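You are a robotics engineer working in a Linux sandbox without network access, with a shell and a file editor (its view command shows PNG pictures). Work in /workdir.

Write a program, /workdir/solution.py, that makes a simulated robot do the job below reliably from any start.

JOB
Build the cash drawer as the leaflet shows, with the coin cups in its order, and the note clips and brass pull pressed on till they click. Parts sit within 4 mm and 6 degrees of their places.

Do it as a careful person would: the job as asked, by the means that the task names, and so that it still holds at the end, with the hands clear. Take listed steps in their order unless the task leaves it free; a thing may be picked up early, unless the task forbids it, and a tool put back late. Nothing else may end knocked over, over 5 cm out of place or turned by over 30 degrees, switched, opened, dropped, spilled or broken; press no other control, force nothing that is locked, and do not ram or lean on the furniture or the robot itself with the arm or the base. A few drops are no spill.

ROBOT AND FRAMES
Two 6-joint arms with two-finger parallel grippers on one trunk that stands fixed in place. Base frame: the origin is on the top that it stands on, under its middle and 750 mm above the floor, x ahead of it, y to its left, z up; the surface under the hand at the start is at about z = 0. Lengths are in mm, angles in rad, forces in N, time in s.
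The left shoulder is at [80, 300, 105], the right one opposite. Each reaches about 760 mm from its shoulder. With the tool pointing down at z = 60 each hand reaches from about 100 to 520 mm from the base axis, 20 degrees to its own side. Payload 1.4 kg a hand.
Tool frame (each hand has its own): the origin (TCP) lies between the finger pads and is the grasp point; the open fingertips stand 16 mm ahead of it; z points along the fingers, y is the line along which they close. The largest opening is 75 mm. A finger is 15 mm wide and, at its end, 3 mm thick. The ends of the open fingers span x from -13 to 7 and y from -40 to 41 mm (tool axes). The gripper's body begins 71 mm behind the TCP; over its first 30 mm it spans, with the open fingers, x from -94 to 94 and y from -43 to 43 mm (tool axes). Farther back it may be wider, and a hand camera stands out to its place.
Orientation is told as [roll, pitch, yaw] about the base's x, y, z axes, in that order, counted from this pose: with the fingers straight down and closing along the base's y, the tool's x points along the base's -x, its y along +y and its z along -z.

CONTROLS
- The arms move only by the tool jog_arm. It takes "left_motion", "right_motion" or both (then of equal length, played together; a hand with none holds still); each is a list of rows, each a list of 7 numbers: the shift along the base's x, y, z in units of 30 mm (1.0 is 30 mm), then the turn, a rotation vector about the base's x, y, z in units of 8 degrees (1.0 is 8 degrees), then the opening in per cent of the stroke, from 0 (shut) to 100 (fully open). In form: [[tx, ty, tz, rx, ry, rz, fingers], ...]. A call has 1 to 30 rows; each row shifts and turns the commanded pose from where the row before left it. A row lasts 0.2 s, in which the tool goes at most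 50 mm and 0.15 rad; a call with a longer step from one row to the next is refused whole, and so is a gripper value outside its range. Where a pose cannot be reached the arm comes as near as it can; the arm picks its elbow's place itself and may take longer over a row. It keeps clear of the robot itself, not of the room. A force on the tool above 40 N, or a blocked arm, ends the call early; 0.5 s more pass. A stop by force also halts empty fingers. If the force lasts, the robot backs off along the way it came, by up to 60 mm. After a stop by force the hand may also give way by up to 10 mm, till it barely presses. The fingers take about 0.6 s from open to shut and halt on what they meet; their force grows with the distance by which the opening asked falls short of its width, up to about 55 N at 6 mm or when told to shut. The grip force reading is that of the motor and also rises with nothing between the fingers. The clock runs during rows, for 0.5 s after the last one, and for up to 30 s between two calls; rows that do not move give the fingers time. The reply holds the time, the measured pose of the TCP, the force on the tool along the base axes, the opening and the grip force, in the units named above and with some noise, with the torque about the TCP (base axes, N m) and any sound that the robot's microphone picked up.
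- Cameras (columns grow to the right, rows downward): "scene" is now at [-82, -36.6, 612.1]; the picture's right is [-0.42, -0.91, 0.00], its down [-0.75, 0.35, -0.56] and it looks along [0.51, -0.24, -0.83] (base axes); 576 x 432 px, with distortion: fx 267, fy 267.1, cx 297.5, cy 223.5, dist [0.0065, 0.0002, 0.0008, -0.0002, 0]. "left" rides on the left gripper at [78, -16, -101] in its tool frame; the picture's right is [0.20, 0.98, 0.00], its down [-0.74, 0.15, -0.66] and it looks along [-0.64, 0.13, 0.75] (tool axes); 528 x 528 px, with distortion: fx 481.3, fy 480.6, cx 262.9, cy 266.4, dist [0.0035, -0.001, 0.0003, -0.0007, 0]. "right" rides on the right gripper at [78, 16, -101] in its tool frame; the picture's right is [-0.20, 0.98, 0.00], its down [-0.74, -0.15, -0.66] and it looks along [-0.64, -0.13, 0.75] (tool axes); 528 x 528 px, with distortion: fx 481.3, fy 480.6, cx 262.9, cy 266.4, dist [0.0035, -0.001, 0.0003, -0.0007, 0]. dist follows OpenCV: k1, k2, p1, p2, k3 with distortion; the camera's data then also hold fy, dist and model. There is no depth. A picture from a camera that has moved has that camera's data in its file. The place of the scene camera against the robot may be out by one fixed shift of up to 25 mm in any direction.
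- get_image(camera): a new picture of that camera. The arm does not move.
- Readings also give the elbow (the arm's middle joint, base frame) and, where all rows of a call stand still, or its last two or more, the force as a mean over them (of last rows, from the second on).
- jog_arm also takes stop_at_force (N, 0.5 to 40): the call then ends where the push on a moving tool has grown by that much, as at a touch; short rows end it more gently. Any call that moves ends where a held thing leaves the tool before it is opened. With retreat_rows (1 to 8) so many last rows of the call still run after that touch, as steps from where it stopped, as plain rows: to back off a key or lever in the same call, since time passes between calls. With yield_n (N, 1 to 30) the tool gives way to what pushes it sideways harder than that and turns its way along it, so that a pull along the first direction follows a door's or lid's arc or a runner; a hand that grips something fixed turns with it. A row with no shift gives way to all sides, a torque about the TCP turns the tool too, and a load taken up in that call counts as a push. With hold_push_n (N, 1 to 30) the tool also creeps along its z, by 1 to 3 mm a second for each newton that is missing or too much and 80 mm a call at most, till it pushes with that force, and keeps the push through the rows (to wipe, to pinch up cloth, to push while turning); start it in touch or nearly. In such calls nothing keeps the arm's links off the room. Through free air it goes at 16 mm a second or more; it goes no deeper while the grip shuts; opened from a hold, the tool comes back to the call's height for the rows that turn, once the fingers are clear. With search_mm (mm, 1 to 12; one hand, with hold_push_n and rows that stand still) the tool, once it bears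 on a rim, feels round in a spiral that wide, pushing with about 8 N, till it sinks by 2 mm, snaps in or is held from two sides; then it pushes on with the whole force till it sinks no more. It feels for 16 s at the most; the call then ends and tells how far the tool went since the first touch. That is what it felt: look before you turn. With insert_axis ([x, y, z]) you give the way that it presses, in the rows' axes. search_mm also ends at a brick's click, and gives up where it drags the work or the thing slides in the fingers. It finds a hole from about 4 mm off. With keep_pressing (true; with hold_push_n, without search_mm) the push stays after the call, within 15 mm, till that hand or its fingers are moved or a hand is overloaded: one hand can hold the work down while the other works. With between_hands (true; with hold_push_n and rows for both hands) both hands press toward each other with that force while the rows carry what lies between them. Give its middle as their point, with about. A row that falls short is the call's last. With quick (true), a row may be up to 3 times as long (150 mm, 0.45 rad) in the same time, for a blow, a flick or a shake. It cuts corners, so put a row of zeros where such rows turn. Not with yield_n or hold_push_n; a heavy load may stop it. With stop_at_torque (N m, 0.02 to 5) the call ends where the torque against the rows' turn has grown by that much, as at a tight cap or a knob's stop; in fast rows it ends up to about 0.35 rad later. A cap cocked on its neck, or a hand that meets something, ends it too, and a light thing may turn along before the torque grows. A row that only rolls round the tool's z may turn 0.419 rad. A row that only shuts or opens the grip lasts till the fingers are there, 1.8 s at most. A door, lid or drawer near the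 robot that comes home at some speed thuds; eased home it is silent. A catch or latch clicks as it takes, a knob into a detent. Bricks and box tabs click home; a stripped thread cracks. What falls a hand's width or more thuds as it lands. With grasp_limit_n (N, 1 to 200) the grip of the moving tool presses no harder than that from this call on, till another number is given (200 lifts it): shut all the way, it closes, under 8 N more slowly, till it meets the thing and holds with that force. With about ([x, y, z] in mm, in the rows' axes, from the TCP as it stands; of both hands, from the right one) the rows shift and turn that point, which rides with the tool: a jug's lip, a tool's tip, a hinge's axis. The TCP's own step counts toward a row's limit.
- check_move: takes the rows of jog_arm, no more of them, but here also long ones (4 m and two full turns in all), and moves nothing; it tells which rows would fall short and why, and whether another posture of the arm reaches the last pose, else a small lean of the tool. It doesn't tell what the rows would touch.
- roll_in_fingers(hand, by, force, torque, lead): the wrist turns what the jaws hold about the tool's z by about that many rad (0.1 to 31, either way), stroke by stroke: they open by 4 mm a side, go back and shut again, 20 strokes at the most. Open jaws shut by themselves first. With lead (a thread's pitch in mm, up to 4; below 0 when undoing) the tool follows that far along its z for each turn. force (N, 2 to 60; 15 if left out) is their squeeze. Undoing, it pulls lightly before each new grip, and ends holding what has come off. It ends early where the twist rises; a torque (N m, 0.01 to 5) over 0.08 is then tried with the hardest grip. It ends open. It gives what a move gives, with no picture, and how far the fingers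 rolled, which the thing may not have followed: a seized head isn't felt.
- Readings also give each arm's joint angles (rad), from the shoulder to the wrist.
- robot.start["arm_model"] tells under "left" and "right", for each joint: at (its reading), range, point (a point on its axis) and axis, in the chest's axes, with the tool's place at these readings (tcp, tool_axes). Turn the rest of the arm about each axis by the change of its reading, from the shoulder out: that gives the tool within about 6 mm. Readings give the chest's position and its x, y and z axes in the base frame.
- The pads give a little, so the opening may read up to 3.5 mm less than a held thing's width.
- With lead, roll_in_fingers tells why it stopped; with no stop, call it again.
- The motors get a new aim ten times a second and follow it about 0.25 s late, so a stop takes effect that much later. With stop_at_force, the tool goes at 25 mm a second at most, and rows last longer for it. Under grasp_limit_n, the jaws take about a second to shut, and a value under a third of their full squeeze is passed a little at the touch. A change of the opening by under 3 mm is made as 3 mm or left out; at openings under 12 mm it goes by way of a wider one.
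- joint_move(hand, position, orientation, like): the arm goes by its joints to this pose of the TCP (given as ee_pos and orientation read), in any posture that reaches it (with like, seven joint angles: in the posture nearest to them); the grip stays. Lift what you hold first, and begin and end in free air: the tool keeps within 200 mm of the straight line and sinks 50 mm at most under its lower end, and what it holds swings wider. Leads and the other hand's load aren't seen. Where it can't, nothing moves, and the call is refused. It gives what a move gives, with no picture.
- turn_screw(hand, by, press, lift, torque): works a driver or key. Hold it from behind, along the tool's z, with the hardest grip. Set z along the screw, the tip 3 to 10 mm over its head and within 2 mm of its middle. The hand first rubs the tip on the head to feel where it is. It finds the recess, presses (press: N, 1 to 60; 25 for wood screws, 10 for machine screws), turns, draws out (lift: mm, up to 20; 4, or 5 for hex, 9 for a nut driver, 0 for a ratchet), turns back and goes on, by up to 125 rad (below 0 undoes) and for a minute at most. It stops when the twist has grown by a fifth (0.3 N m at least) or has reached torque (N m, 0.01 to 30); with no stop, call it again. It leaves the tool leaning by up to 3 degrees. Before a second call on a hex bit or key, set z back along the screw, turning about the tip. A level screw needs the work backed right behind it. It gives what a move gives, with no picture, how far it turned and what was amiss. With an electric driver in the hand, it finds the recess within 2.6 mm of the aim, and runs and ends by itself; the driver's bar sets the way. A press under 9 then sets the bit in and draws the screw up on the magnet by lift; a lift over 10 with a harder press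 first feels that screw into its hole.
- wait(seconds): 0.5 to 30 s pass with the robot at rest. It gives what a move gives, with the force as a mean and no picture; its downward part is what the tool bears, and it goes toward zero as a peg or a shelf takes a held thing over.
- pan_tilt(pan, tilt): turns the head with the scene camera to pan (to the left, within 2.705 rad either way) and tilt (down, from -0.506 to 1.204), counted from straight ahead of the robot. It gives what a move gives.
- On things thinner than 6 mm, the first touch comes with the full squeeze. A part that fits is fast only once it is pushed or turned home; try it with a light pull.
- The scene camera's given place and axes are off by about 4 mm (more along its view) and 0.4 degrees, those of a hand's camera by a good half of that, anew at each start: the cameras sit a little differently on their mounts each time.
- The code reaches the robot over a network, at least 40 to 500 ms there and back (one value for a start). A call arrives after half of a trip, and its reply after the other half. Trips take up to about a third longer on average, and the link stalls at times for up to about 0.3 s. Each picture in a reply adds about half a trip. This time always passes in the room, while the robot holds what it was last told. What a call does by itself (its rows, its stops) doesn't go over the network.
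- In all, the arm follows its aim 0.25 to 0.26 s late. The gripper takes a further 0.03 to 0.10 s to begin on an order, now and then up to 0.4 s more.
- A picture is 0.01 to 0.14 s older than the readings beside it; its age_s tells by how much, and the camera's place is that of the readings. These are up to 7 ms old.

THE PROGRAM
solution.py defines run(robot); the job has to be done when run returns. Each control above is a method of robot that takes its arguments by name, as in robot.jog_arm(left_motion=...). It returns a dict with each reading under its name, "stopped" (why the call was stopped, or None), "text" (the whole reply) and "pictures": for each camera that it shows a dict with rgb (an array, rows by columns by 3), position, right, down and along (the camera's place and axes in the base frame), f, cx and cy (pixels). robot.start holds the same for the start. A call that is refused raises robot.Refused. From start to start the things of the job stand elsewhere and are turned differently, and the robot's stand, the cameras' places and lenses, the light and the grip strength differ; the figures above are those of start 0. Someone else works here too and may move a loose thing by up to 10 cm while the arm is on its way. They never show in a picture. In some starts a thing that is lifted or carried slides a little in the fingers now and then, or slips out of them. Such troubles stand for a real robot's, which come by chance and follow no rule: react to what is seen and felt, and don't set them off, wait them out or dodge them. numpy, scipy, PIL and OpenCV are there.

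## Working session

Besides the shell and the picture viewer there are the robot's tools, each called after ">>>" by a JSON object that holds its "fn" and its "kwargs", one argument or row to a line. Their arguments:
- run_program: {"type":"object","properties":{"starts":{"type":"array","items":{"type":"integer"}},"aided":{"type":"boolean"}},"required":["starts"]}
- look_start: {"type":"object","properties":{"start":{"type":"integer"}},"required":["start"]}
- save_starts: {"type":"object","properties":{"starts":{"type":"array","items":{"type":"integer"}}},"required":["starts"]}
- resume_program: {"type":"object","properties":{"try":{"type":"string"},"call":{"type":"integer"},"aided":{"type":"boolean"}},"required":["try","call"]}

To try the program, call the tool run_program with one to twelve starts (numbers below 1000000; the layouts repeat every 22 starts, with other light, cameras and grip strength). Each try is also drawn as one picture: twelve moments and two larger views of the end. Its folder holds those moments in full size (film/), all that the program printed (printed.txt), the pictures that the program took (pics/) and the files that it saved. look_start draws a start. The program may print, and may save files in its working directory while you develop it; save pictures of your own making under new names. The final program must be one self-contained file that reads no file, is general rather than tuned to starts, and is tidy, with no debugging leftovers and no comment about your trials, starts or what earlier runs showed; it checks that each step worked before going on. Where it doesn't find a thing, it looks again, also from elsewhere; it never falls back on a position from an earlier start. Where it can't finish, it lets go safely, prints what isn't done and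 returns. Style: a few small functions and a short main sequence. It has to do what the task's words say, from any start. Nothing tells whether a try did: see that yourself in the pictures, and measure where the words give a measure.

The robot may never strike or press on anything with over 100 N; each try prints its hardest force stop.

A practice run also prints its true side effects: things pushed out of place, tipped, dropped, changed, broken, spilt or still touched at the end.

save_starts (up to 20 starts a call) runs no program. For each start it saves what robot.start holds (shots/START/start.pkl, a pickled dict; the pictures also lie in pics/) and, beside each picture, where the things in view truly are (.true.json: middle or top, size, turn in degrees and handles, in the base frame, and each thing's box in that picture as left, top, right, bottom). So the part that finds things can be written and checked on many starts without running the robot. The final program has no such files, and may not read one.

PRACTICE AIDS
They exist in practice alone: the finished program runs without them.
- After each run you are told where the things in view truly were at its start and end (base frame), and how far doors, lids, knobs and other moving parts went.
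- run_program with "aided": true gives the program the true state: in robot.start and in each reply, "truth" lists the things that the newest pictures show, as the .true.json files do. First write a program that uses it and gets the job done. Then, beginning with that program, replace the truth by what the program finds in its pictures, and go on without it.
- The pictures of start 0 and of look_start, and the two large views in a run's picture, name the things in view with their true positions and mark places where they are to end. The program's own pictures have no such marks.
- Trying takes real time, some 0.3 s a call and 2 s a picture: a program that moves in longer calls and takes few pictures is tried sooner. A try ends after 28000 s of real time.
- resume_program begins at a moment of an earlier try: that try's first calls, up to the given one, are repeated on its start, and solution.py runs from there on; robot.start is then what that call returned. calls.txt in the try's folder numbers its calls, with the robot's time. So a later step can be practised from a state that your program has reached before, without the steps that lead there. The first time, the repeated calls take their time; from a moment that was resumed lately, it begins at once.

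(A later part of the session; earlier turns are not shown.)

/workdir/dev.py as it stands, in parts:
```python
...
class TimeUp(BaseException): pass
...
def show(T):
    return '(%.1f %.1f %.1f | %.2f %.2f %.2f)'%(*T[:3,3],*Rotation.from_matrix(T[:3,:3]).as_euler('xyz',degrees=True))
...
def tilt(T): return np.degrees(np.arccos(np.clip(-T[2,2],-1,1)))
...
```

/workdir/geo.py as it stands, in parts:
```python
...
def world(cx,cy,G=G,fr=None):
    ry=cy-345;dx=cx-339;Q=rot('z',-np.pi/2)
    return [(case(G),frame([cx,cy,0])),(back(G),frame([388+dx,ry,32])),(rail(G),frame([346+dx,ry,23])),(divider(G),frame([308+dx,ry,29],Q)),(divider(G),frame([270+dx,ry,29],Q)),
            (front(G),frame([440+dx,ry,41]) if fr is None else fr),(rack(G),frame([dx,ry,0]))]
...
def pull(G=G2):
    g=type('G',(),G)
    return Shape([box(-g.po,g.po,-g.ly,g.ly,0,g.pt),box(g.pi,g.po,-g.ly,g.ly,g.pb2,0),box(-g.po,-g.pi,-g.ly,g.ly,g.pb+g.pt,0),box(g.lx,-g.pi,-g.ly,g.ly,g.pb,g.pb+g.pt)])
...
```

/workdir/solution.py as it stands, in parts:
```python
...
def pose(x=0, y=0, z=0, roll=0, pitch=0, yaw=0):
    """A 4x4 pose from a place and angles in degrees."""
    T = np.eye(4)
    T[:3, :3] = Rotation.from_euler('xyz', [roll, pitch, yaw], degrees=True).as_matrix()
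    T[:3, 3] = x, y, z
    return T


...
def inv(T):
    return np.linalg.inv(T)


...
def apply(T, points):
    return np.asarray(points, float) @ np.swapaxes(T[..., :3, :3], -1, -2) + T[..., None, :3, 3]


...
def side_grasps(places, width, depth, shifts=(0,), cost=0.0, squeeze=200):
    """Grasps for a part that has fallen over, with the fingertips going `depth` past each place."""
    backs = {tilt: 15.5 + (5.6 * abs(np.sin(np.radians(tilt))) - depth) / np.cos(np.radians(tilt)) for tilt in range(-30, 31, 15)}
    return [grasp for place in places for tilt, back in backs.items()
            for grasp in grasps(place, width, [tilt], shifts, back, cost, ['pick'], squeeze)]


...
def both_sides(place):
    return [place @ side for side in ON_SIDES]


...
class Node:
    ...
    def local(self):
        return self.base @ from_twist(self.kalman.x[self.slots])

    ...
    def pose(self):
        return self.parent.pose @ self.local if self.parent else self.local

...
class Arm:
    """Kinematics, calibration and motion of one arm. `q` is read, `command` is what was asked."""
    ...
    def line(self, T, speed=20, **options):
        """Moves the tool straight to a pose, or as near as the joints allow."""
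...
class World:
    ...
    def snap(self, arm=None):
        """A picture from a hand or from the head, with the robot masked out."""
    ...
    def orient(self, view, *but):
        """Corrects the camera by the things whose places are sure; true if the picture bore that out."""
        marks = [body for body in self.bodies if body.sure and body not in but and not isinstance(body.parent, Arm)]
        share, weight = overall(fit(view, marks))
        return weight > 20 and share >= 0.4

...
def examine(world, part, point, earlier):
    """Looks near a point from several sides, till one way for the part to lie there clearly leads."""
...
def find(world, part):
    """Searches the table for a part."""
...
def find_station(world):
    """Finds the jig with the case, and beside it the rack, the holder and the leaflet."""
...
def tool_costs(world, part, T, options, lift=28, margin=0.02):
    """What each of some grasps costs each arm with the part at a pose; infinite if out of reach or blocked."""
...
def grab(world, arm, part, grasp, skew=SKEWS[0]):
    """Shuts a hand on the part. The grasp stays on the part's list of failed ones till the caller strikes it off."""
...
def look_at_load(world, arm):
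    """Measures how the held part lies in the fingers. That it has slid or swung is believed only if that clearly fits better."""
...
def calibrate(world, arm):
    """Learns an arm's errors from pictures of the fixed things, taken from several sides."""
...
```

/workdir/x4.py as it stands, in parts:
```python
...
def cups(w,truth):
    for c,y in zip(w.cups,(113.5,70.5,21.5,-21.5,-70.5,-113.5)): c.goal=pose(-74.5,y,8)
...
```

>>> {"fn": "run_program", "kwargs": {
  "starts": [220,223,224,225,227,230,232,233,236,237,238]
}}

```text
start 220: the program ran to its end; ended at 683 s after 326 calls; force stops 0; side effects: none; picture: runs/053_start220/film.png
truly, at the start (base frame, mm): notched cross rail middle [346.0, -560.0, 23.0], turned -90.0 degrees; drawer divider middle [270.0, -560.0, 29.0], turned -90.0 degrees; drawer divider middle [308.0, -560.0, 29.0], turned -90.0 degrees; grooved back board middle [388.0, -560.0, 32.0], turned -90.0 degrees; oak drawer front middle [440.0, -560.0, 41.0], turned -90.0 degrees; coin cup middle [95.0, 53.0, 27.0], turned -154.0 degrees; coin cup middle [310.0, 141.0, 27.0], turned -92.0 degrees; coin cup middle [320.0, 43.0, 27.0], turned 139.0 degrees; coin cup middle [194.0, -11.0, 27.0], turned -81.0 degrees; coin cup middle [121.0, -109.0, 27.0], turned -78.0 degrees; coin cup middle [190.0, 93.0, 27.0], turned 108.0 degrees; note clip middle [426.0, 150.0, 34.0], turned -90.0 degrees; note clip middle [426.0, 100.0, 34.0], turned -90.0 degrees; note clip middle [426.0, 50.0, 34.0], turned -90.0 degrees; brass edge pull middle [455.0, -21.0, 9.0], turned 37.0 degrees; yellow plug middle [331.0, 280.0, 7.0], turned -90.0 degrees
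truly, at the end (base frame, mm): notched cross rail middle [296.0, -215.0, 25.0], turned -90.0 degrees; drawer divider middle [333.0, -261.0, 31.0], turned 0.0 degrees; drawer divider middle [332.0, -169.0, 31.0], turned 0.0 degrees; grooved back board middle [431.0, -215.0, 34.0], turned -90.0 degrees; oak drawer front middle [226.0, -215.0, 42.0], turned -90.0 degrees; coin cup middle [95.0, 53.0, 27.0], turned -154.0 degrees; coin cup middle [310.0, 141.0, 27.0], turned -92.0 degrees; coin cup middle [320.0, 43.0, 27.0], turned 139.0 degrees; coin cup middle [194.0, -11.0, 27.0], turned -81.0 degrees; coin cup middle [121.0, -109.0, 27.0], turned -78.0 degrees; coin cup middle [190.0, 93.0, 27.0], turned 108.0 degrees; note clip middle [426.0, 150.0, 34.0], turned -90.0 degrees; note clip middle [426.0, 100.0, 34.0], turned -90.0 degrees; note clip middle [426.0, 50.0, 34.0], turned -90.0 degrees; brass edge pull middle [455.0, -21.0, 9.0], turned 37.0 degrees; blue lead middle [238.0, 405.0, 3.0]
Stopped: the leaflet cannot be read
Not fitted: red cup, green cup, blue cup, yellow cup, black cup, white cup, note clip, note clip, note clip, brass pull

start 223: the program ran to its end; ended at 1739 s after 766 calls; force stops 0; side effects: none; picture: runs/053_start223/film.png
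truly, at the start (base frame, mm): notched cross rail middle [346.0, -360.0, 23.0], turned -90.0 degrees; drawer divider middle [270.0, -360.0, 29.0], turned -90.0 degrees; drawer divider middle [308.0, -360.0, 29.0], turned -90.0 degrees; grooved back board middle [388.0, -360.0, 32.0], turned -90.0 degrees; oak drawer front middle [440.0, -360.0, 41.0], turned -90.0 degrees; coin cup middle [323.0, 330.0, 27.0], turned -13.0 degrees; coin cup middle [138.0, 175.0, 27.0], turned 38.0 degrees; coin cup middle [110.0, -30.0, 27.0], turned -17.0 degrees; coin cup middle [201.0, 259.0, 27.0], turned -103.0 degrees; coin cup middle [455.0, 172.0, 27.0], turned 77.0 degrees; coin cup middle [295.0, 215.0, 27.0], turned -43.0 degrees; note clip middle [426.0, 350.0, 34.0], turned -90.0 degrees; note clip middle [426.0, 300.0, 34.0], turned -90.0 degrees; note clip middle [426.0, 250.0, 34.0], turned -90.0 degrees; brass edge pull middle [180.0, 91.0, 9.0], turned 29.0 degrees; yellow plug middle [331.0, 400.0, 7.0], turned -90.0 degrees
truly, at the end (base frame, mm): notched cross rail middle [296.0, -14.0, 25.0], turned -90.0 degrees; drawer divider middle [332.0, -60.0, 31.0], turned 0.0 degrees; drawer divider middle [332.0, 32.0, 31.0], turned 0.0 degrees; grooved back board middle [431.0, -15.0, 34.0], turned -90.0 degrees; oak drawer front middle [225.0, -15.0, 42.0], turned -90.0 degrees; coin cup middle [264.0, 99.0, 35.0], turned -90.0 degrees; coin cup middle [265.0, 57.0, 35.0], turned -90.0 degrees; coin cup middle [264.0, 9.0, 35.0], turned -91.0 degrees; coin cup middle [264.0, -33.0, 35.0], turned -90.0 degrees; coin cup middle [264.0, -84.0, 35.0], turned -91.0 degrees; coin cup middle [265.0, -129.0, 35.0], turned -90.0 degrees; note clip middle [392.0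, -106.0, 44.0], turned -92.0 degrees; note clip middle [392.0, 77.0, 44.0], turned -90.0 degrees; note clip middle [392.0, -15.0, 44.0], turned -90.0 degrees; brass edge pull middle [218.0, -15.0, 65.0], turned -90.0 degrees; blue lead middle [238.0, 605.0, 3.0]
The cash drawer is built.

start 224: the program ran to its end; ended at 2069 s after 816 calls; force stops 0; side effects: none; picture: runs/053_start224/film.png
truly, at the start (base frame, mm): notched cross rail middle [346.0, -360.0, 23.0], turned -90.0 degrees; drawer divider middle [270.0, -360.0, 29.0], turned -90.0 degrees; drawer divider middle [308.0, -360.0, 29.0], turned -90.0 degrees; grooved back board middle [388.0, -360.0, 32.0], turned -90.0 degrees; oak drawer front middle [440.0, -360.0, 41.0], turned -90.0 degrees; coin cup middle [174.0, 155.0, 27.0], turned 152.0 degrees; coin cup middle [232.0, 242.0, 27.0], turned -35.0 degrees; coin cup middle [368.0, 186.0, 27.0], turned 22.0 degrees; coin cup middle [157.0, 255.0, 27.0], turned 13.0 degrees; coin cup middle [120.0, -37.0, 27.0], turned -75.0 degrees; coin cup middle [152.0, -136.0, 27.0], turned 120.0 degrees; note clip middle [426.0, 350.0, 34.0], turned -90.0 degrees; note clip middle [426.0, 300.0, 34.0], turned -90.0 degrees; note clip middle [426.0, 250.0, 34.0], turned -90.0 degrees; brass edge pull middle [330.0, 257.0, 9.0], turned 165.0 degrees; yellow plug middle [331.0, 400.0, 7.0], turned -90.0 degrees
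truly, at the end (base frame, mm): notched cross rail middle [296.0, -16.0, 25.0], turned -90.0 degrees; drawer divider middle [332.0, -61.0, 31.0], turned 0.0 degrees; drawer divider middle [332.0, 31.0, 31.0], turned 0.0 degrees; grooved back board middle [431.0, -15.0, 34.0], turned -90.0 degrees; oak drawer front middle [225.0, -15.0, 42.0], turned -90.0 degrees; coin cup middle [265.0, 99.0, 35.0], turned -90.0 degrees; coin cup middle [265.0, 57.0, 35.0], turned -90.0 degrees; coin cup middle [262.0, 6.0, 35.0], turned -90.0 degrees; coin cup middle [264.0, -38.0, 35.0], turned -90.0 degrees; coin cup middle [265.0, -87.0, 35.0], turned -90.0 degrees; coin cup middle [265.0, -129.0, 35.0], turned -90.0 degrees; note clip middle [391.0, 77.0, 44.0], turned -90.0 degrees; note clip middle [392.0, -15.0, 44.0], turned -90.0 degrees; note clip middle [392.0, -107.0, 44.0], turned -90.0 degrees; brass edge pull middle [218.0, -15.0, 65.0], turned -90.0 degrees; blue lead middle [238.0, 605.0, 3.0]
The cash drawer is built.

start 225: the program ran to its end; ended at 1459 s after 734 calls; force stops 0; side effects: none; picture: runs/053_start225/film.png
truly, at the start (base frame, mm): notched cross rail middle [346.0, -560.0, 23.0], turned -90.0 degrees; drawer divider middle [270.0, -560.0, 29.0], turned -90.0 degrees; drawer divider middle [308.0, -560.0, 29.0], turned -90.0 degrees; grooved back board middle [388.0, -560.0, 32.0], turned -90.0 degrees; oak drawer front middle [440.0, -560.0, 41.0], turned -90.0 degrees; coin cup middle [62.0, 83.0, 27.0], turned -1.0 degrees; coin cup middle [229.0, 44.0, 27.0], turned 140.0 degrees; coin cup middle [334.0, -9.0, 27.0], turned -82.0 degrees; coin cup middle [145.0, 42.0, 27.0], turned -89.0 degrees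; coin cup middle [321.0, 95.0, 27.0], turned -90.0 degrees; coin cup middle [150.0, -155.0, 27.0], turned 6.0 degrees; note clip middle [426.0, 150.0, 34.0], turned -90.0 degrees; note clip middle [426.0, 100.0, 34.0], turned -90.0 degrees; note clip middle [426.0, 50.0, 34.0], turned -90.0 degrees; brass edge pull middle [409.0, -7.0, 23.0], turned -90.0 degrees; yellow plug middle [331.0, 280.0, 7.0], turned -90.0 degrees
truly, at the end (base frame, mm): notched cross rail middle [298.0, -216.0, 25.0], turned -90.0 degrees; drawer divider middle [334.0, -262.0, 31.0], turned 0.0 degrees; drawer divider middle [334.0, -169.0, 31.0], turned 0.0 degrees; grooved back board middle [432.0, -215.0, 34.0], turned -90.0 degrees; oak drawer front middle [226.0, -214.0, 42.0], turned -90.0 degrees; coin cup middle [264.0, -102.0, 35.0], turned -90.0 degrees; coin cup middle [266.0, -144.0, 35.0], turned -90.0 degrees; coin cup middle [266.0, -195.0, 35.0], turned -91.0 degrees; coin cup middle [266.0, -238.0, 35.0], turned -91.0 degrees; coin cup middle [266.0, -286.0, 35.0], turned -90.0 degrees; coin cup middle [265.0, -329.0, 35.0], turned -90.0 degrees; note clip middle [393.0, -307.0, 44.0], turned -90.0 degrees; note clip middle [393.0, -215.0, 44.0], turned -91.0 degrees; note clip middle [394.0, -123.0, 44.0], turned -91.0 degrees; brass edge pull middle [219.0, -214.0, 65.0], turned -90.0 degrees; blue lead middle [238.0, 405.0, 3.0]
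The cash drawer is built.

start 227: the program ran to its end; ended at 1748 s after 805 calls; force stops 0; side effects: none; picture: runs/053_start227/film.png
truly, at the start (base frame, mm): notched cross rail middle [346.0, -260.0, 23.0], turned -90.0 degrees; drawer divider middle [270.0, -260.0, 29.0], turned -90.0 degrees; drawer divider middle [308.0, -260.0, 29.0], turned -90.0 degrees; grooved back board middle [388.0, -260.0, 32.0], turned -90.0 degrees; oak drawer front middle [440.0, -260.0, 41.0], turned -90.0 degrees; coin cup middle [258.0, 314.0, 27.0], turned 21.0 degrees; coin cup middle [328.0, 415.0, 27.0], turned -93.0 degrees; coin cup middle [336.0, 309.0, 27.0], turned 18.0 degrees; coin cup middle [140.0, 73.0, 27.0], turned 14.0 degrees; coin cup middle [186.0, 465.0, 27.0], turned -59.0 degrees; coin cup middle [451.0, 286.0, 27.0], turned 13.0 degrees; note clip middle [426.0, 450.0, 34.0], turned -90.0 degrees; note clip middle [426.0, 400.0, 34.0], turned -90.0 degrees; note clip middle [426.0, 350.0, 34.0], turned -90.0 degrees; brass edge pull middle [173.0, 167.0, 9.0], turned 1.0 degrees; wire brush middle [610.0, 310.0, 120.0], turned -90.0 degrees
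truly, at the end (base frame, mm): notched cross rail middle [298.0, 86.0, 25.0], turned -90.0 degrees; drawer divider middle [334.0, 40.0, 31.0], turned 0.0 degrees; drawer divider middle [334.0, 132.0, 31.0], turned 0.0 degrees; grooved back board middle [433.0, 86.0, 34.0], turned -90.0 degrees; oak drawer front middle [227.0, 85.0, 42.0], turned -90.0 degrees; coin cup middle [267.0, 199.0, 35.0], turned -90.0 degrees; coin cup middle [266.0, 158.0, 35.0], turned -90.0 degrees; coin cup middle [265.0, 108.0, 35.0], turned -90.0 degrees; coin cup middle [267.0, 66.0, 35.0], turned -90.0 degrees; coin cup middle [264.0, 16.0, 35.0], turned -90.0 degrees; coin cup middle [264.0, -29.0, 35.0], turned -90.0 degrees; note clip middle [394.0, -6.0, 44.0], turned -90.0 degrees; note clip middle [394.0, 86.0, 44.0], turned -90.0 degrees; note clip middle [394.0, 178.0, 44.0], turned -90.0 degrees; brass edge pull middle [220.0, 85.0, 65.0], turned -90.0 degrees; blue lead middle [238.0, 705.0, 3.0]
brass pull: the hand does not get to it
The cash drawer is built.

start 230: the program ran to its end; ended at 1709 s after 817 calls; force stops 0; side effects: none; picture: runs/053_start230/film.png
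truly, at the start (base frame, mm): notched cross rail middle [346.0, -510.0, 23.0], turned -90.0 degrees; drawer divider middle [270.0, -510.0, 29.0], turned -90.0 degrees; drawer divider middle [308.0, -510.0, 29.0], turned -90.0 degrees; grooved back board middle [388.0, -510.0, 32.0], turned -90.0 degrees; oak drawer front middle [440.0, -510.0, 41.0], turned -90.0 degrees; coin cup middle [320.0, 203.0, 27.0], turned -93.0 degrees; coin cup middle [297.0, 45.0, 27.0], turned 96.0 degrees; coin cup middle [158.0, -254.0, 27.0], turned -140.0 degrees; coin cup middle [71.0, 112.0, 27.0], turned 40.0 degrees; coin cup middle [118.0, -139.0, 27.0], turned -31.0 degrees; coin cup middle [151.0, -50.0, 27.0], turned 140.0 degrees; note clip middle [426.0, 200.0, 34.0], turned -90.0 degrees; note clip middle [426.0, 150.0, 34.0], turned -90.0 degrees; note clip middle [426.0, 100.0, 34.0], turned -90.0 degrees; brass edge pull middle [255.0, 118.0, 9.0], turned -32.0 degrees; yellow plug middle [331.0, 330.0, 7.0], turned -90.0 degrees
truly, at the end (base frame, mm): notched cross rail middle [296.0, -166.0, 25.0], turned -90.0 degrees; drawer divider middle [332.0, -212.0, 31.0], turned 0.0 degrees; drawer divider middle [332.0, -120.0, 31.0], turned 0.0 degrees; grooved back board middle [431.0, -166.0, 34.0], turned -90.0 degrees; oak drawer front middle [224.0, -166.0, 42.0], turned -90.0 degrees; coin cup middle [263.0, -52.0, 35.0], turned -90.0 degrees; coin cup middle [263.0, -95.0, 35.0], turned -90.0 degrees; coin cup middle [264.0, -145.0, 35.0], turned -90.0 degrees; coin cup middle [263.0, -187.0, 35.0], turned -90.0 degrees; coin cup middle [264.0, -236.0, 35.0], turned -90.0 degrees; coin cup middle [265.0, -280.0, 35.0], turned -90.0 degrees; note clip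 middle [391.0, -74.0, 44.0], turned -90.0 degrees; note clip middle [392.0, -258.0, 44.0], turned -90.0 degrees; note clip middle [391.0, -166.0, 44.0], turned -90.0 degrees; brass edge pull middle [218.0, -166.0, 65.0], turned -90.0 degrees; blue lead middle [238.0, 455.0, 3.0]
The cash drawer is built.

start 232: the program ran to its end; ended at 1710 s after 816 calls; force stops 0; side effects: none; picture: runs/053_start232/film.png
truly, at the start (base frame, mm): notched cross rail middle [346.0, -610.0, 23.0], turned -90.0 degrees; drawer divider middle [270.0, -610.0, 29.0], turned -90.0 degrees; drawer divider middle [308.0, -610.0, 29.0], turned -90.0 degrees; grooved back board middle [388.0, -610.0, 32.0], turned -90.0 degrees; oak drawer front middle [440.0, -610.0, 41.0], turned -90.0 degrees; coin cup middle [244.0, 57.0, 27.0], turned -100.0 degrees; coin cup middle [156.0, -45.0, 27.0], turned 170.0 degrees; coin cup middle [257.0, -37.0, 27.0], turned 142.0 degrees; coin cup middle [172.0, -168.0, 27.0], turned 108.0 degrees; coin cup middle [68.0, 85.0, 27.0], turned -143.0 degrees; coin cup middle [141.0, 114.0, 27.0], turned -5.0 degrees; note clip middle [426.0, 100.0, 34.0], turned -90.0 degrees; note clip middle [426.0, 50.0, 34.0], turned -90.0 degrees; note clip middle [426.0, 0.0, 34.0], turned -90.0 degrees; brass edge pull middle [457.0, -68.0, 9.0], turned -148.0 degrees; cash drawer case middle [339.0, -265.0, 30.0], turned -90.0 degrees
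truly, at the end (base frame, mm): notched cross rail middle [296.0, -264.0, 25.0], turned -90.0 degrees; drawer divider middle [332.0, -311.0, 31.0], turned 0.0 degrees; drawer divider middle [332.0, -218.0, 31.0], turned 0.0 degrees; grooved back board middle [431.0, -265.0, 34.0], turned -90.0 degrees; oak drawer front middle [225.0, -264.0, 42.0], turned -90.0 degrees; coin cup middle [265.0, -151.0, 35.0], turned -90.0 degrees; coin cup middle [265.0, -194.0, 35.0], turned -90.0 degrees; coin cup middle [264.0, -242.0, 35.0], turned -90.0 degrees; coin cup middle [264.0, -287.0, 35.0], turned -90.0 degrees; coin cup middle [264.0, -336.0, 35.0], turned -90.0 degrees; coin cup middle [264.0, -378.0, 35.0], turned -90.0 degrees; note clip middle [392.0, -357.0, 44.0], turned -90.0 degrees; note clip middle [392.0, -265.0, 44.0], turned -90.0 degrees; note clip middle [392.0, -172.0, 44.0], turned -91.0 degrees; brass edge pull middle [219.0, -264.0, 65.0], turned -90.0 degrees
brass pull: the left arm was held back
The cash drawer is built.

start 233: the program ran to its end; ended at 1772 s after 859 calls; force stops 0; side effects: none; picture: runs/053_start233/film.png
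truly, at the start (base frame, mm): notched cross rail middle [346.0, -610.0, 23.0], turned -90.0 degrees; drawer divider middle [270.0, -610.0, 29.0], turned -90.0 degrees; drawer divider middle [308.0, -610.0, 29.0], turned -90.0 degrees; grooved back board middle [388.0, -610.0, 32.0], turned -90.0 degrees; oak drawer front middle [440.0, -610.0, 41.0], turned -90.0 degrees; coin cup middle [320.0, 99.0, 27.0], turned 84.0 degrees; coin cup middle [160.0, 162.0, 27.0], turned 9.0 degrees; coin cup middle [319.0, -51.0, 27.0], turned -88.0 degrees; coin cup middle [87.0, -80.0, 27.0], turned 108.0 degrees; coin cup middle [190.0, -29.0, 27.0], turned -43.0 degrees; coin cup middle [159.0, -256.0, 27.0], turned -93.0 degrees; note clip middle [426.0, 100.0, 34.0], turned -90.0 degrees; note clip middle [426.0, 50.0, 34.0], turned -90.0 degrees; note clip middle [426.0, 0.0, 34.0], turned -90.0 degrees; brass edge pull middle [384.0, -77.0, 15.0], turned -87.0 degrees; cash drawer case middle [339.0, -265.0, 30.0], turned -90.0 degrees
truly, at the end (base frame, mm): notched cross rail middle [297.0, -265.0, 25.0], turned -90.0 degrees; drawer divider middle [332.0, -311.0, 31.0], turned 0.0 degrees; drawer divider middle [333.0, -219.0, 31.0], turned 0.0 degrees; grooved back board middle [431.0, -265.0, 34.0], turned -90.0 degrees; oak drawer front middle [225.0, -264.0, 42.0], turned -90.0 degrees; coin cup middle [265.0, -151.0, 35.0], turned -91.0 degrees; coin cup middle [266.0, -194.0, 35.0], turned -91.0 degrees; coin cup middle [265.0, -242.0, 35.0], turned -91.0 degrees; coin cup middle [264.0, -286.0, 35.0], turned -91.0 degrees; coin cup middle [265.0, -334.0, 35.0], turned -90.0 degrees; coin cup middle [265.0, -378.0, 35.0], turned -91.0 degrees; note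 clip middle [392.0, -265.0, 44.0], turned -91.0 degrees; note clip middle [391.0, -356.0, 44.0], turned -91.0 degrees; note clip middle [393.0, -172.0, 44.0], turned -91.0 degrees; brass edge pull middle [218.0, -264.0, 65.0], turned -90.0 degrees; blue lead middle [238.0, 355.0, 3.0]
The cash drawer is built.

start 236: the program ran to its end; ended at 1716 s after 804 calls; force stops 0; side effects: none; picture: runs/053_start236/film.png
truly, at the start (base frame, mm): notched cross rail middle [346.0, -460.0, 23.0], turned -90.0 degrees; drawer divider middle [270.0, -460.0, 29.0], turned -90.0 degrees; drawer divider middle [308.0, -460.0, 29.0], turned -90.0 degrees; grooved back board middle [388.0, -460.0, 32.0], turned -90.0 degrees; oak drawer front middle [440.0, -460.0, 41.0], turned -90.0 degrees; coin cup middle [38.0, 132.0, 27.0], turned -76.0 degrees; coin cup middle [221.0, 215.0, 27.0], turned 36.0 degrees; coin cup middle [242.0, 125.0, 27.0], turned -4.0 degrees; coin cup middle [151.0, -46.0, 27.0], turned -59.0 degrees; coin cup middle [311.0, 173.0, 27.0], turned -89.0 degrees; coin cup middle [125.0, 108.0, 27.0], turned 24.0 degrees; note clip middle [426.0, 250.0, 34.0], turned -90.0 degrees; note clip middle [426.0, 200.0, 34.0], turned -90.0 degrees; note clip middle [426.0, 150.0, 34.0], turned -90.0 degrees; brass edge pull middle [409.0, 93.0, 23.0], turned -90.0 degrees; yellow plug middle [331.0, 300.0, 7.0], turned -90.0 degrees
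truly, at the end (base frame, mm): notched cross rail middle [296.0, -116.0, 25.0], turned -90.0 degrees; drawer divider middle [332.0, -162.0, 31.0], turned 1.0 degrees; drawer divider middle [332.0, -69.0, 31.0], turned 0.0 degrees; grooved back board middle [431.0, -115.0, 34.0], turned -90.0 degrees; oak drawer front middle [225.0, -115.0, 42.0], turned -90.0 degrees; coin cup middle [263.0, -1.0, 35.0], turned -90.0 degrees; coin cup middle [265.0, -43.0, 35.0], turned -90.0 degrees; coin cup middle [262.0, -93.0, 35.0], turned -90.0 degrees; coin cup middle [265.0, -137.0, 35.0], turned -90.0 degrees; coin cup middle [265.0, -187.0, 35.0], turned -90.0 degrees; coin cup middle [264.0, -229.0, 35.0], turned -90.0 degrees; note clip middle [392.0, -115.0, 44.0], turned -90.0 degrees; note clip middle [392.0, -23.0, 44.0], turned -90.0 degrees; note clip middle [392.0, -207.0, 44.0], turned -90.0 degrees; brass edge pull middle [218.0, -115.0, 65.0], turned -90.0 degrees; blue lead middle [238.0, 505.0, 3.0]
The cash drawer is built.

start 237: the program ran to its end; ended at 2182 s after 920 calls; force stops 0; side effects: none; picture: runs/053_start237/film.png
truly, at the start (base frame, mm): notched cross rail middle [346.0, -510.0, 23.0], turned -90.0 degrees; drawer divider middle [270.0, -510.0, 29.0], turned -90.0 degrees; drawer divider middle [308.0, -510.0, 29.0], turned -90.0 degrees; grooved back board middle [388.0, -510.0, 32.0], turned -90.0 degrees; oak drawer front middle [440.0, -510.0, 41.0], turned -90.0 degrees; coin cup middle [115.0, -7.0, 27.0], turned 63.0 degrees; coin cup middle [120.0, -159.0, 27.0], turned 66.0 degrees; coin cup middle [275.0, 37.0, 27.0], turned 65.0 degrees; coin cup middle [42.0, 100.0, 27.0], turned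 28.0 degrees; coin cup middle [123.0, 140.0, 27.0], turned -8.0 degrees; coin cup middle [205.0, 121.0, 27.0], turned -130.0 degrees; note clip middle [426.0, 200.0, 34.0], turned -90.0 degrees; note clip middle [426.0, 150.0, 34.0], turned -90.0 degrees; note clip middle [426.0, 100.0, 34.0], turned -90.0 degrees; brass edge pull middle [497.0, -139.0, 9.0], turned -3.0 degrees; yellow plug middle [331.0, 330.0, 7.0], turned -90.0 degrees
truly, at the end (base frame, mm): notched cross rail middle [297.0, -166.0, 25.0], turned -90.0 degrees; drawer divider middle [333.0, -212.0, 31.0], turned 0.0 degrees; drawer divider middle [332.0, -120.0, 31.0], turned 0.0 degrees; grooved back board middle [431.0, -165.0, 34.0], turned -90.0 degrees; oak drawer front middle [225.0, -165.0, 42.0], turned -90.0 degrees; coin cup middle [265.0, -52.0, 35.0], turned -90.0 degrees; coin cup middle [263.0, -95.0, 35.0], turned -90.0 degrees; coin cup middle [264.0, -144.0, 35.0], turned -90.0 degrees; coin cup middle [265.0, -188.0, 35.0], turned -89.0 degrees; coin cup middle [263.0, -236.0, 35.0], turned -90.0 degrees; coin cup middle [265.0, -279.0, 35.0], turned -90.0 degrees; note clip middle [393.0, -258.0, 44.0], turned -89.0 degrees; note clip middle [392.0, -74.0, 44.0], turned -90.0 degrees; note clip middle [392.0, -165.0, 44.0], turned -90.0 degrees; brass edge pull middle [218.0, -165.0, 65.0], turned -90.0 degrees; blue lead middle [238.0, 455.0, 3.0]
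The cash drawer is built.

start 238: the program ran to its end; ended at 2030 s after 864 calls; force stops 0; side effects: none; picture: runs/053_start238/film.png
truly, at the start (base frame, mm): notched cross rail middle [346.0, -560.0, 23.0], turned -90.0 degrees; drawer divider middle [270.0, -560.0, 29.0], turned -90.0 degrees; drawer divider middle [308.0, -560.0, 29.0], turned -90.0 degrees; grooved back board middle [388.0, -560.0, 32.0], turned -90.0 degrees; oak drawer front middle [440.0, -560.0, 41.0], turned -90.0 degrees; coin cup middle [312.0, 105.0, 27.0], turned -48.0 degrees; coin cup middle [157.0, 166.0, 27.0], turned -93.0 degrees; coin cup middle [336.0, -12.0, 27.0], turned -93.0 degrees; coin cup middle [159.0, -307.0, 27.0], turned -127.0 degrees; coin cup middle [256.0, 8.0, 27.0], turned 179.0 degrees; coin cup middle [94.0, 46.0, 27.0], turned -166.0 degrees; note clip middle [398.0, 50.0, 13.0], turned 94.0 degrees; note clip middle [438.0, 145.0, 35.0], turned -38.0 degrees; note clip middle [112.0, -131.0, 13.0], turned 172.0 degrees; brass edge pull middle [409.0, -7.0, 23.0], turned -90.0 degrees; yellow plug middle [331.0, 280.0, 7.0], turned -90.0 degrees
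truly, at the end (base frame, mm): notched cross rail middle [298.0, -216.0, 25.0], turned -90.0 degrees; drawer divider middle [334.0, -262.0, 31.0], turned 1.0 degrees; drawer divider middle [333.0, -169.0, 31.0], turned 0.0 degrees; grooved back board middle [432.0, -215.0, 34.0], turned -90.0 degrees; oak drawer front middle [226.0, -216.0, 42.0], turned -90.0 degrees; coin cup middle [265.0, -102.0, 35.0], turned -90.0 degrees; coin cup middle [266.0, -146.0, 35.0], turned -90.0 degrees; coin cup middle [266.0, -194.0, 35.0], turned -90.0 degrees; coin cup middle [265.0, -237.0, 35.0], turned -90.0 degrees; coin cup middle [266.0, -287.0, 35.0], turned -89.0 degrees; coin cup middle [265.0, -330.0, 35.0], turned -90.0 degrees; note clip middle [393.0, -214.0, 44.0], turned -91.0 degrees; note clip middle [392.0, -123.0, 44.0], turned -89.0 degrees; note clip middle [394.0, -308.0, 44.0], turned -89.0 degrees; brass edge pull middle [219.0, -216.0, 65.0], turned -90.0 degrees; blue lead middle [238.0, 405.0, 3.0]
The cash drawer is built.
```

```bash
cd /workdir && cp solution.py old/solution_053.py && ls runs/053_start220 runs/053_start220/pics | tail -30 | tr '\n' ' '; tail -22 runs/053_start220/calls.txt | cut -c1-100; python - <<'E'
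import glob,cv2
fs=sorted(glob.glob('runs/053_start220/pics/*.png'))[-6:]
ims=[cv2.imread(f) for f in fs]
ims=[cv2.copyMakeBorder(i[::-1,::-1] if i.shape[0]==528 else i,0,528-i.shape[0],0,576-i.shape[1],0) for i in ims]
print(fs)
cv2.imwrite('tmp/a.png',cv2.vconcat([cv2.hconcat(ims[:3]),cv2.hconcat(ims[3:])]))
E
```

```text
329_right.json 329_right.png 331_right.json 331_right.png 333_right.json 333_right.png 335_right.json 335_right.png 337_right.json 337_right.png 339_right.json 339_right.png 341_right.json 341_right.png 343_right.json 343_right.png 346_right.json 346_right.png 351_right.json 351_right.png 353_right.json 353_right.png 355_right.json 355_right.png 357_right.json 357_right.png 359_right.json 359_right.png 361_right.json 361_right.png 305 642.5 s get_image
306 645.4 s jog_arm
307 645.5 s get_image
308 648.2 s jog_arm
309 648.3 s get_image
310 650.5 s jog_arm
311 651.9 s jog_arm
312 654.7 s jog_arm
313 656.1 s jog_arm
314 656.1 s get_image
315 660.4 s jog_arm
316 660.5 s get_image
317 665.8 s jog_arm
318 665.8 s get_image
319 669.9 s jog_arm
320 670.0 s get_image
321 674.1 s jog_arm
322 674.2 s get_image
323 677.9 s jog_arm
324 678.0 s get_image
325 682.0 s jog_arm
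326 682.9 s joint_move
['runs/053_start220/pics/351_right.png', 'runs/053_start220/pics/353_right.png', 'runs/053_start220/pics/355_right.png', 'runs/053_start220/pics/357_right.png', 'runs/053_start220/pics/359_right.png', 'runs/053_start220/pics/361_right.png']
```

View /workdir/tmp/a.png

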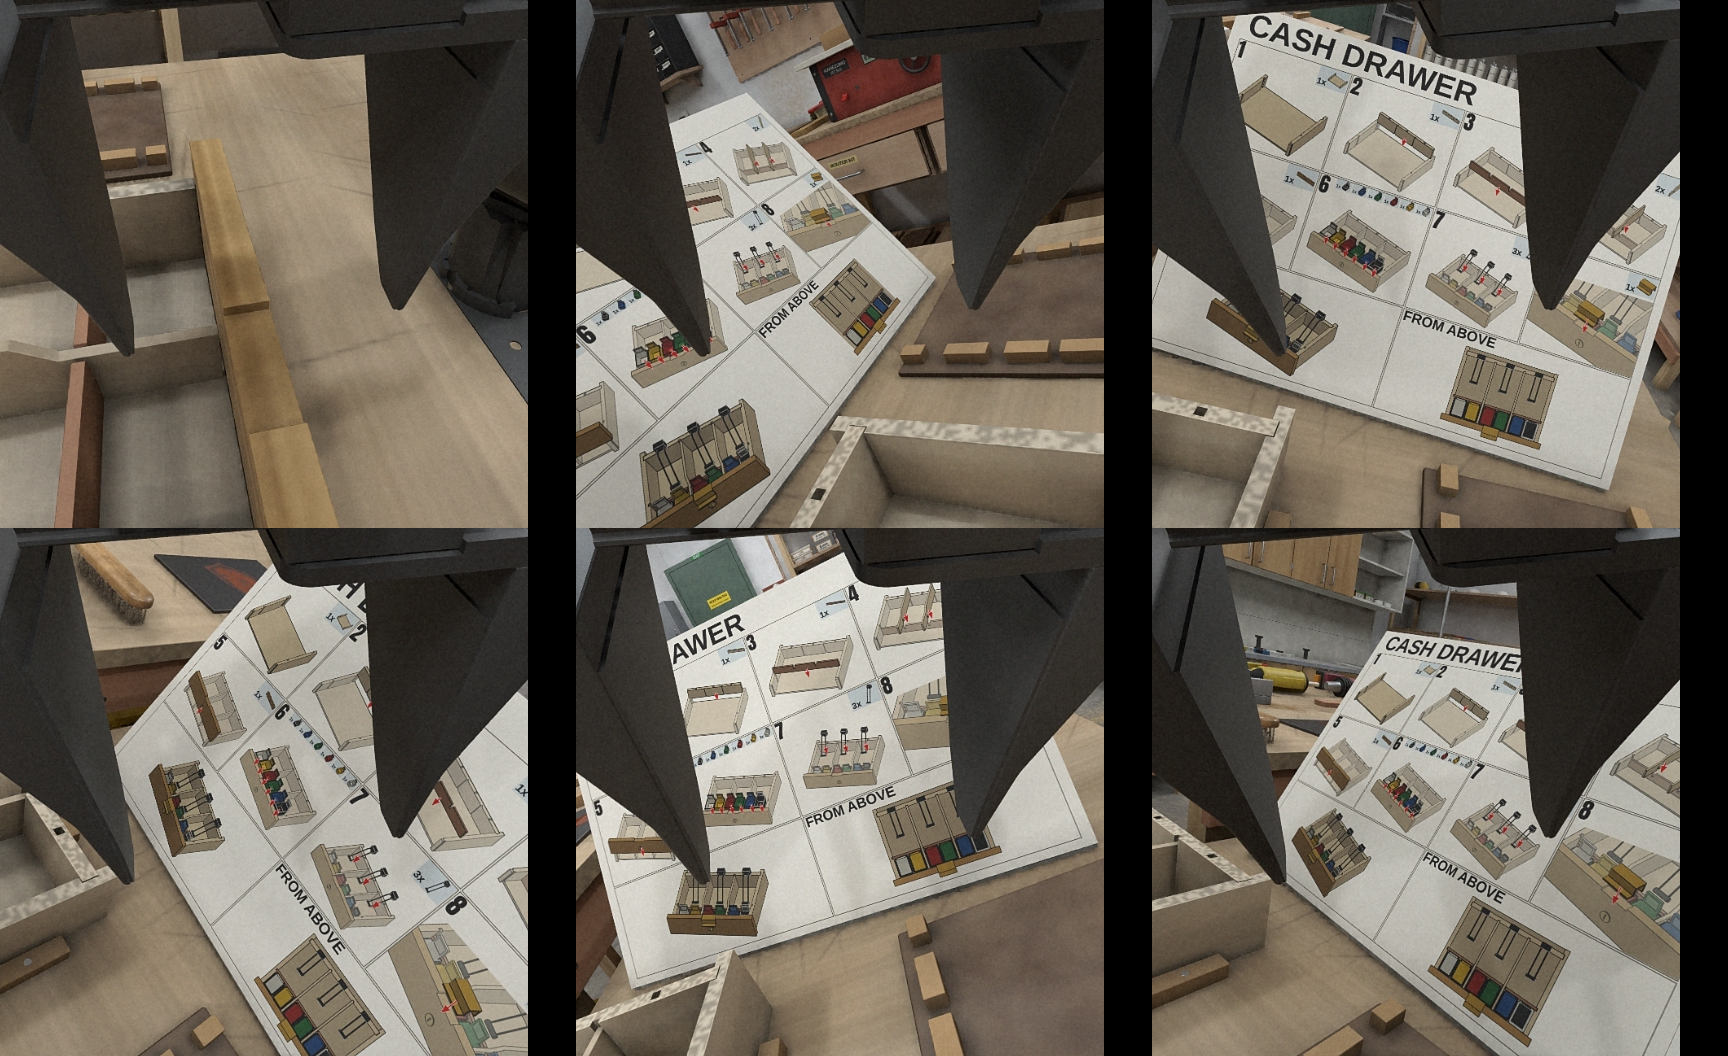

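```bash
cd /workdir && cat > wire_hook.py <<'E'
START=int(os.getcwd().split('start')[1].split('_')[0]); V=START//22
def ready(world):
    for arm in world.arms: arm.line(pose(-60,0,110)@arm.pose,30,free=True)
    find_station(world)
    for arm in world.arms[::-1]: calibrate(world,arm)
    world.pull.known=False
    clip=world.clips[2]; clip.known=False
    for c in world.clips[:2]: c.sure=True
    for c in world.cups[4],world.cups[2],world.cups[5]: find(world,c)
    assert examine(world,clip,apply(world.holder.pose,[[-70,-118,15]])[0],[]); clip.sure=True
    H=inv(world.holder.pose); print('CLIP',show(H@clip.pose),apply(H@clip.pose,[[-21.1,0,7.3],[-81.7,0,-46.1]]))
    opts=[]
    for s in 28,31,34,38,44:
        gs=side_grasps(both_sides(pose(-21.1-.75*s,0,7.3-.661*s,pitch=-41)),1.6,10.5,cost=(s-28)*.5)
        for g in gs: g.s=s; g.number=0
        opts+=gs
    costs=tool_costs(world,clip,clip.pose,opts); k=costs[0].argmin(); g=opts[k]; arm=world.arms[0]
    print('GRASP',k,g.s,costs[0,k],tilt(clip.pose@g.pose),show(H@clip.pose@g.pose)); assert costs[0,k]<19
    Arm.grips=lambda s:True
    grab(world,arm,clip,g); print('F0',arm.force,show(arm.pose),'width',arm.width)
    T=arm.pose
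    def go(z,v):
        try: arm.line(pose(z=z)@T,v)
        finally: print('  AT',at(world),'want',z,'rel',arm.pose[:3,3]-T[:3,3],'F',arm.force,arm.width)
    for attempt in range(3):
        try:
            if V%3==0:
                for z in range(4,73,4): go(z,10)
            else: go(70,(10,40)[V%3-1])
            look_at_load(world,arm); print('RESULT',V%3,'held',show(clip.local@g.pose)); break
        except Trouble as e:
            print('RESULT',V%3,'failed',str(e)[:160]); world.orient(world.snap(arm))
    raise TimeUp()
if START%22==2: sol.get_ready=ready
else:
    _rl=sol.read_leaflet
    def rl(w):
        _rl(w); raise TimeUp()
    sol.read_leaflet=rl
E
cp wire_hook.py hook.py; printf "import sys; sys.path.insert(0,'/workdir')\nfrom dev import main as run\n" > solution.py
```

```text
(no output)
```

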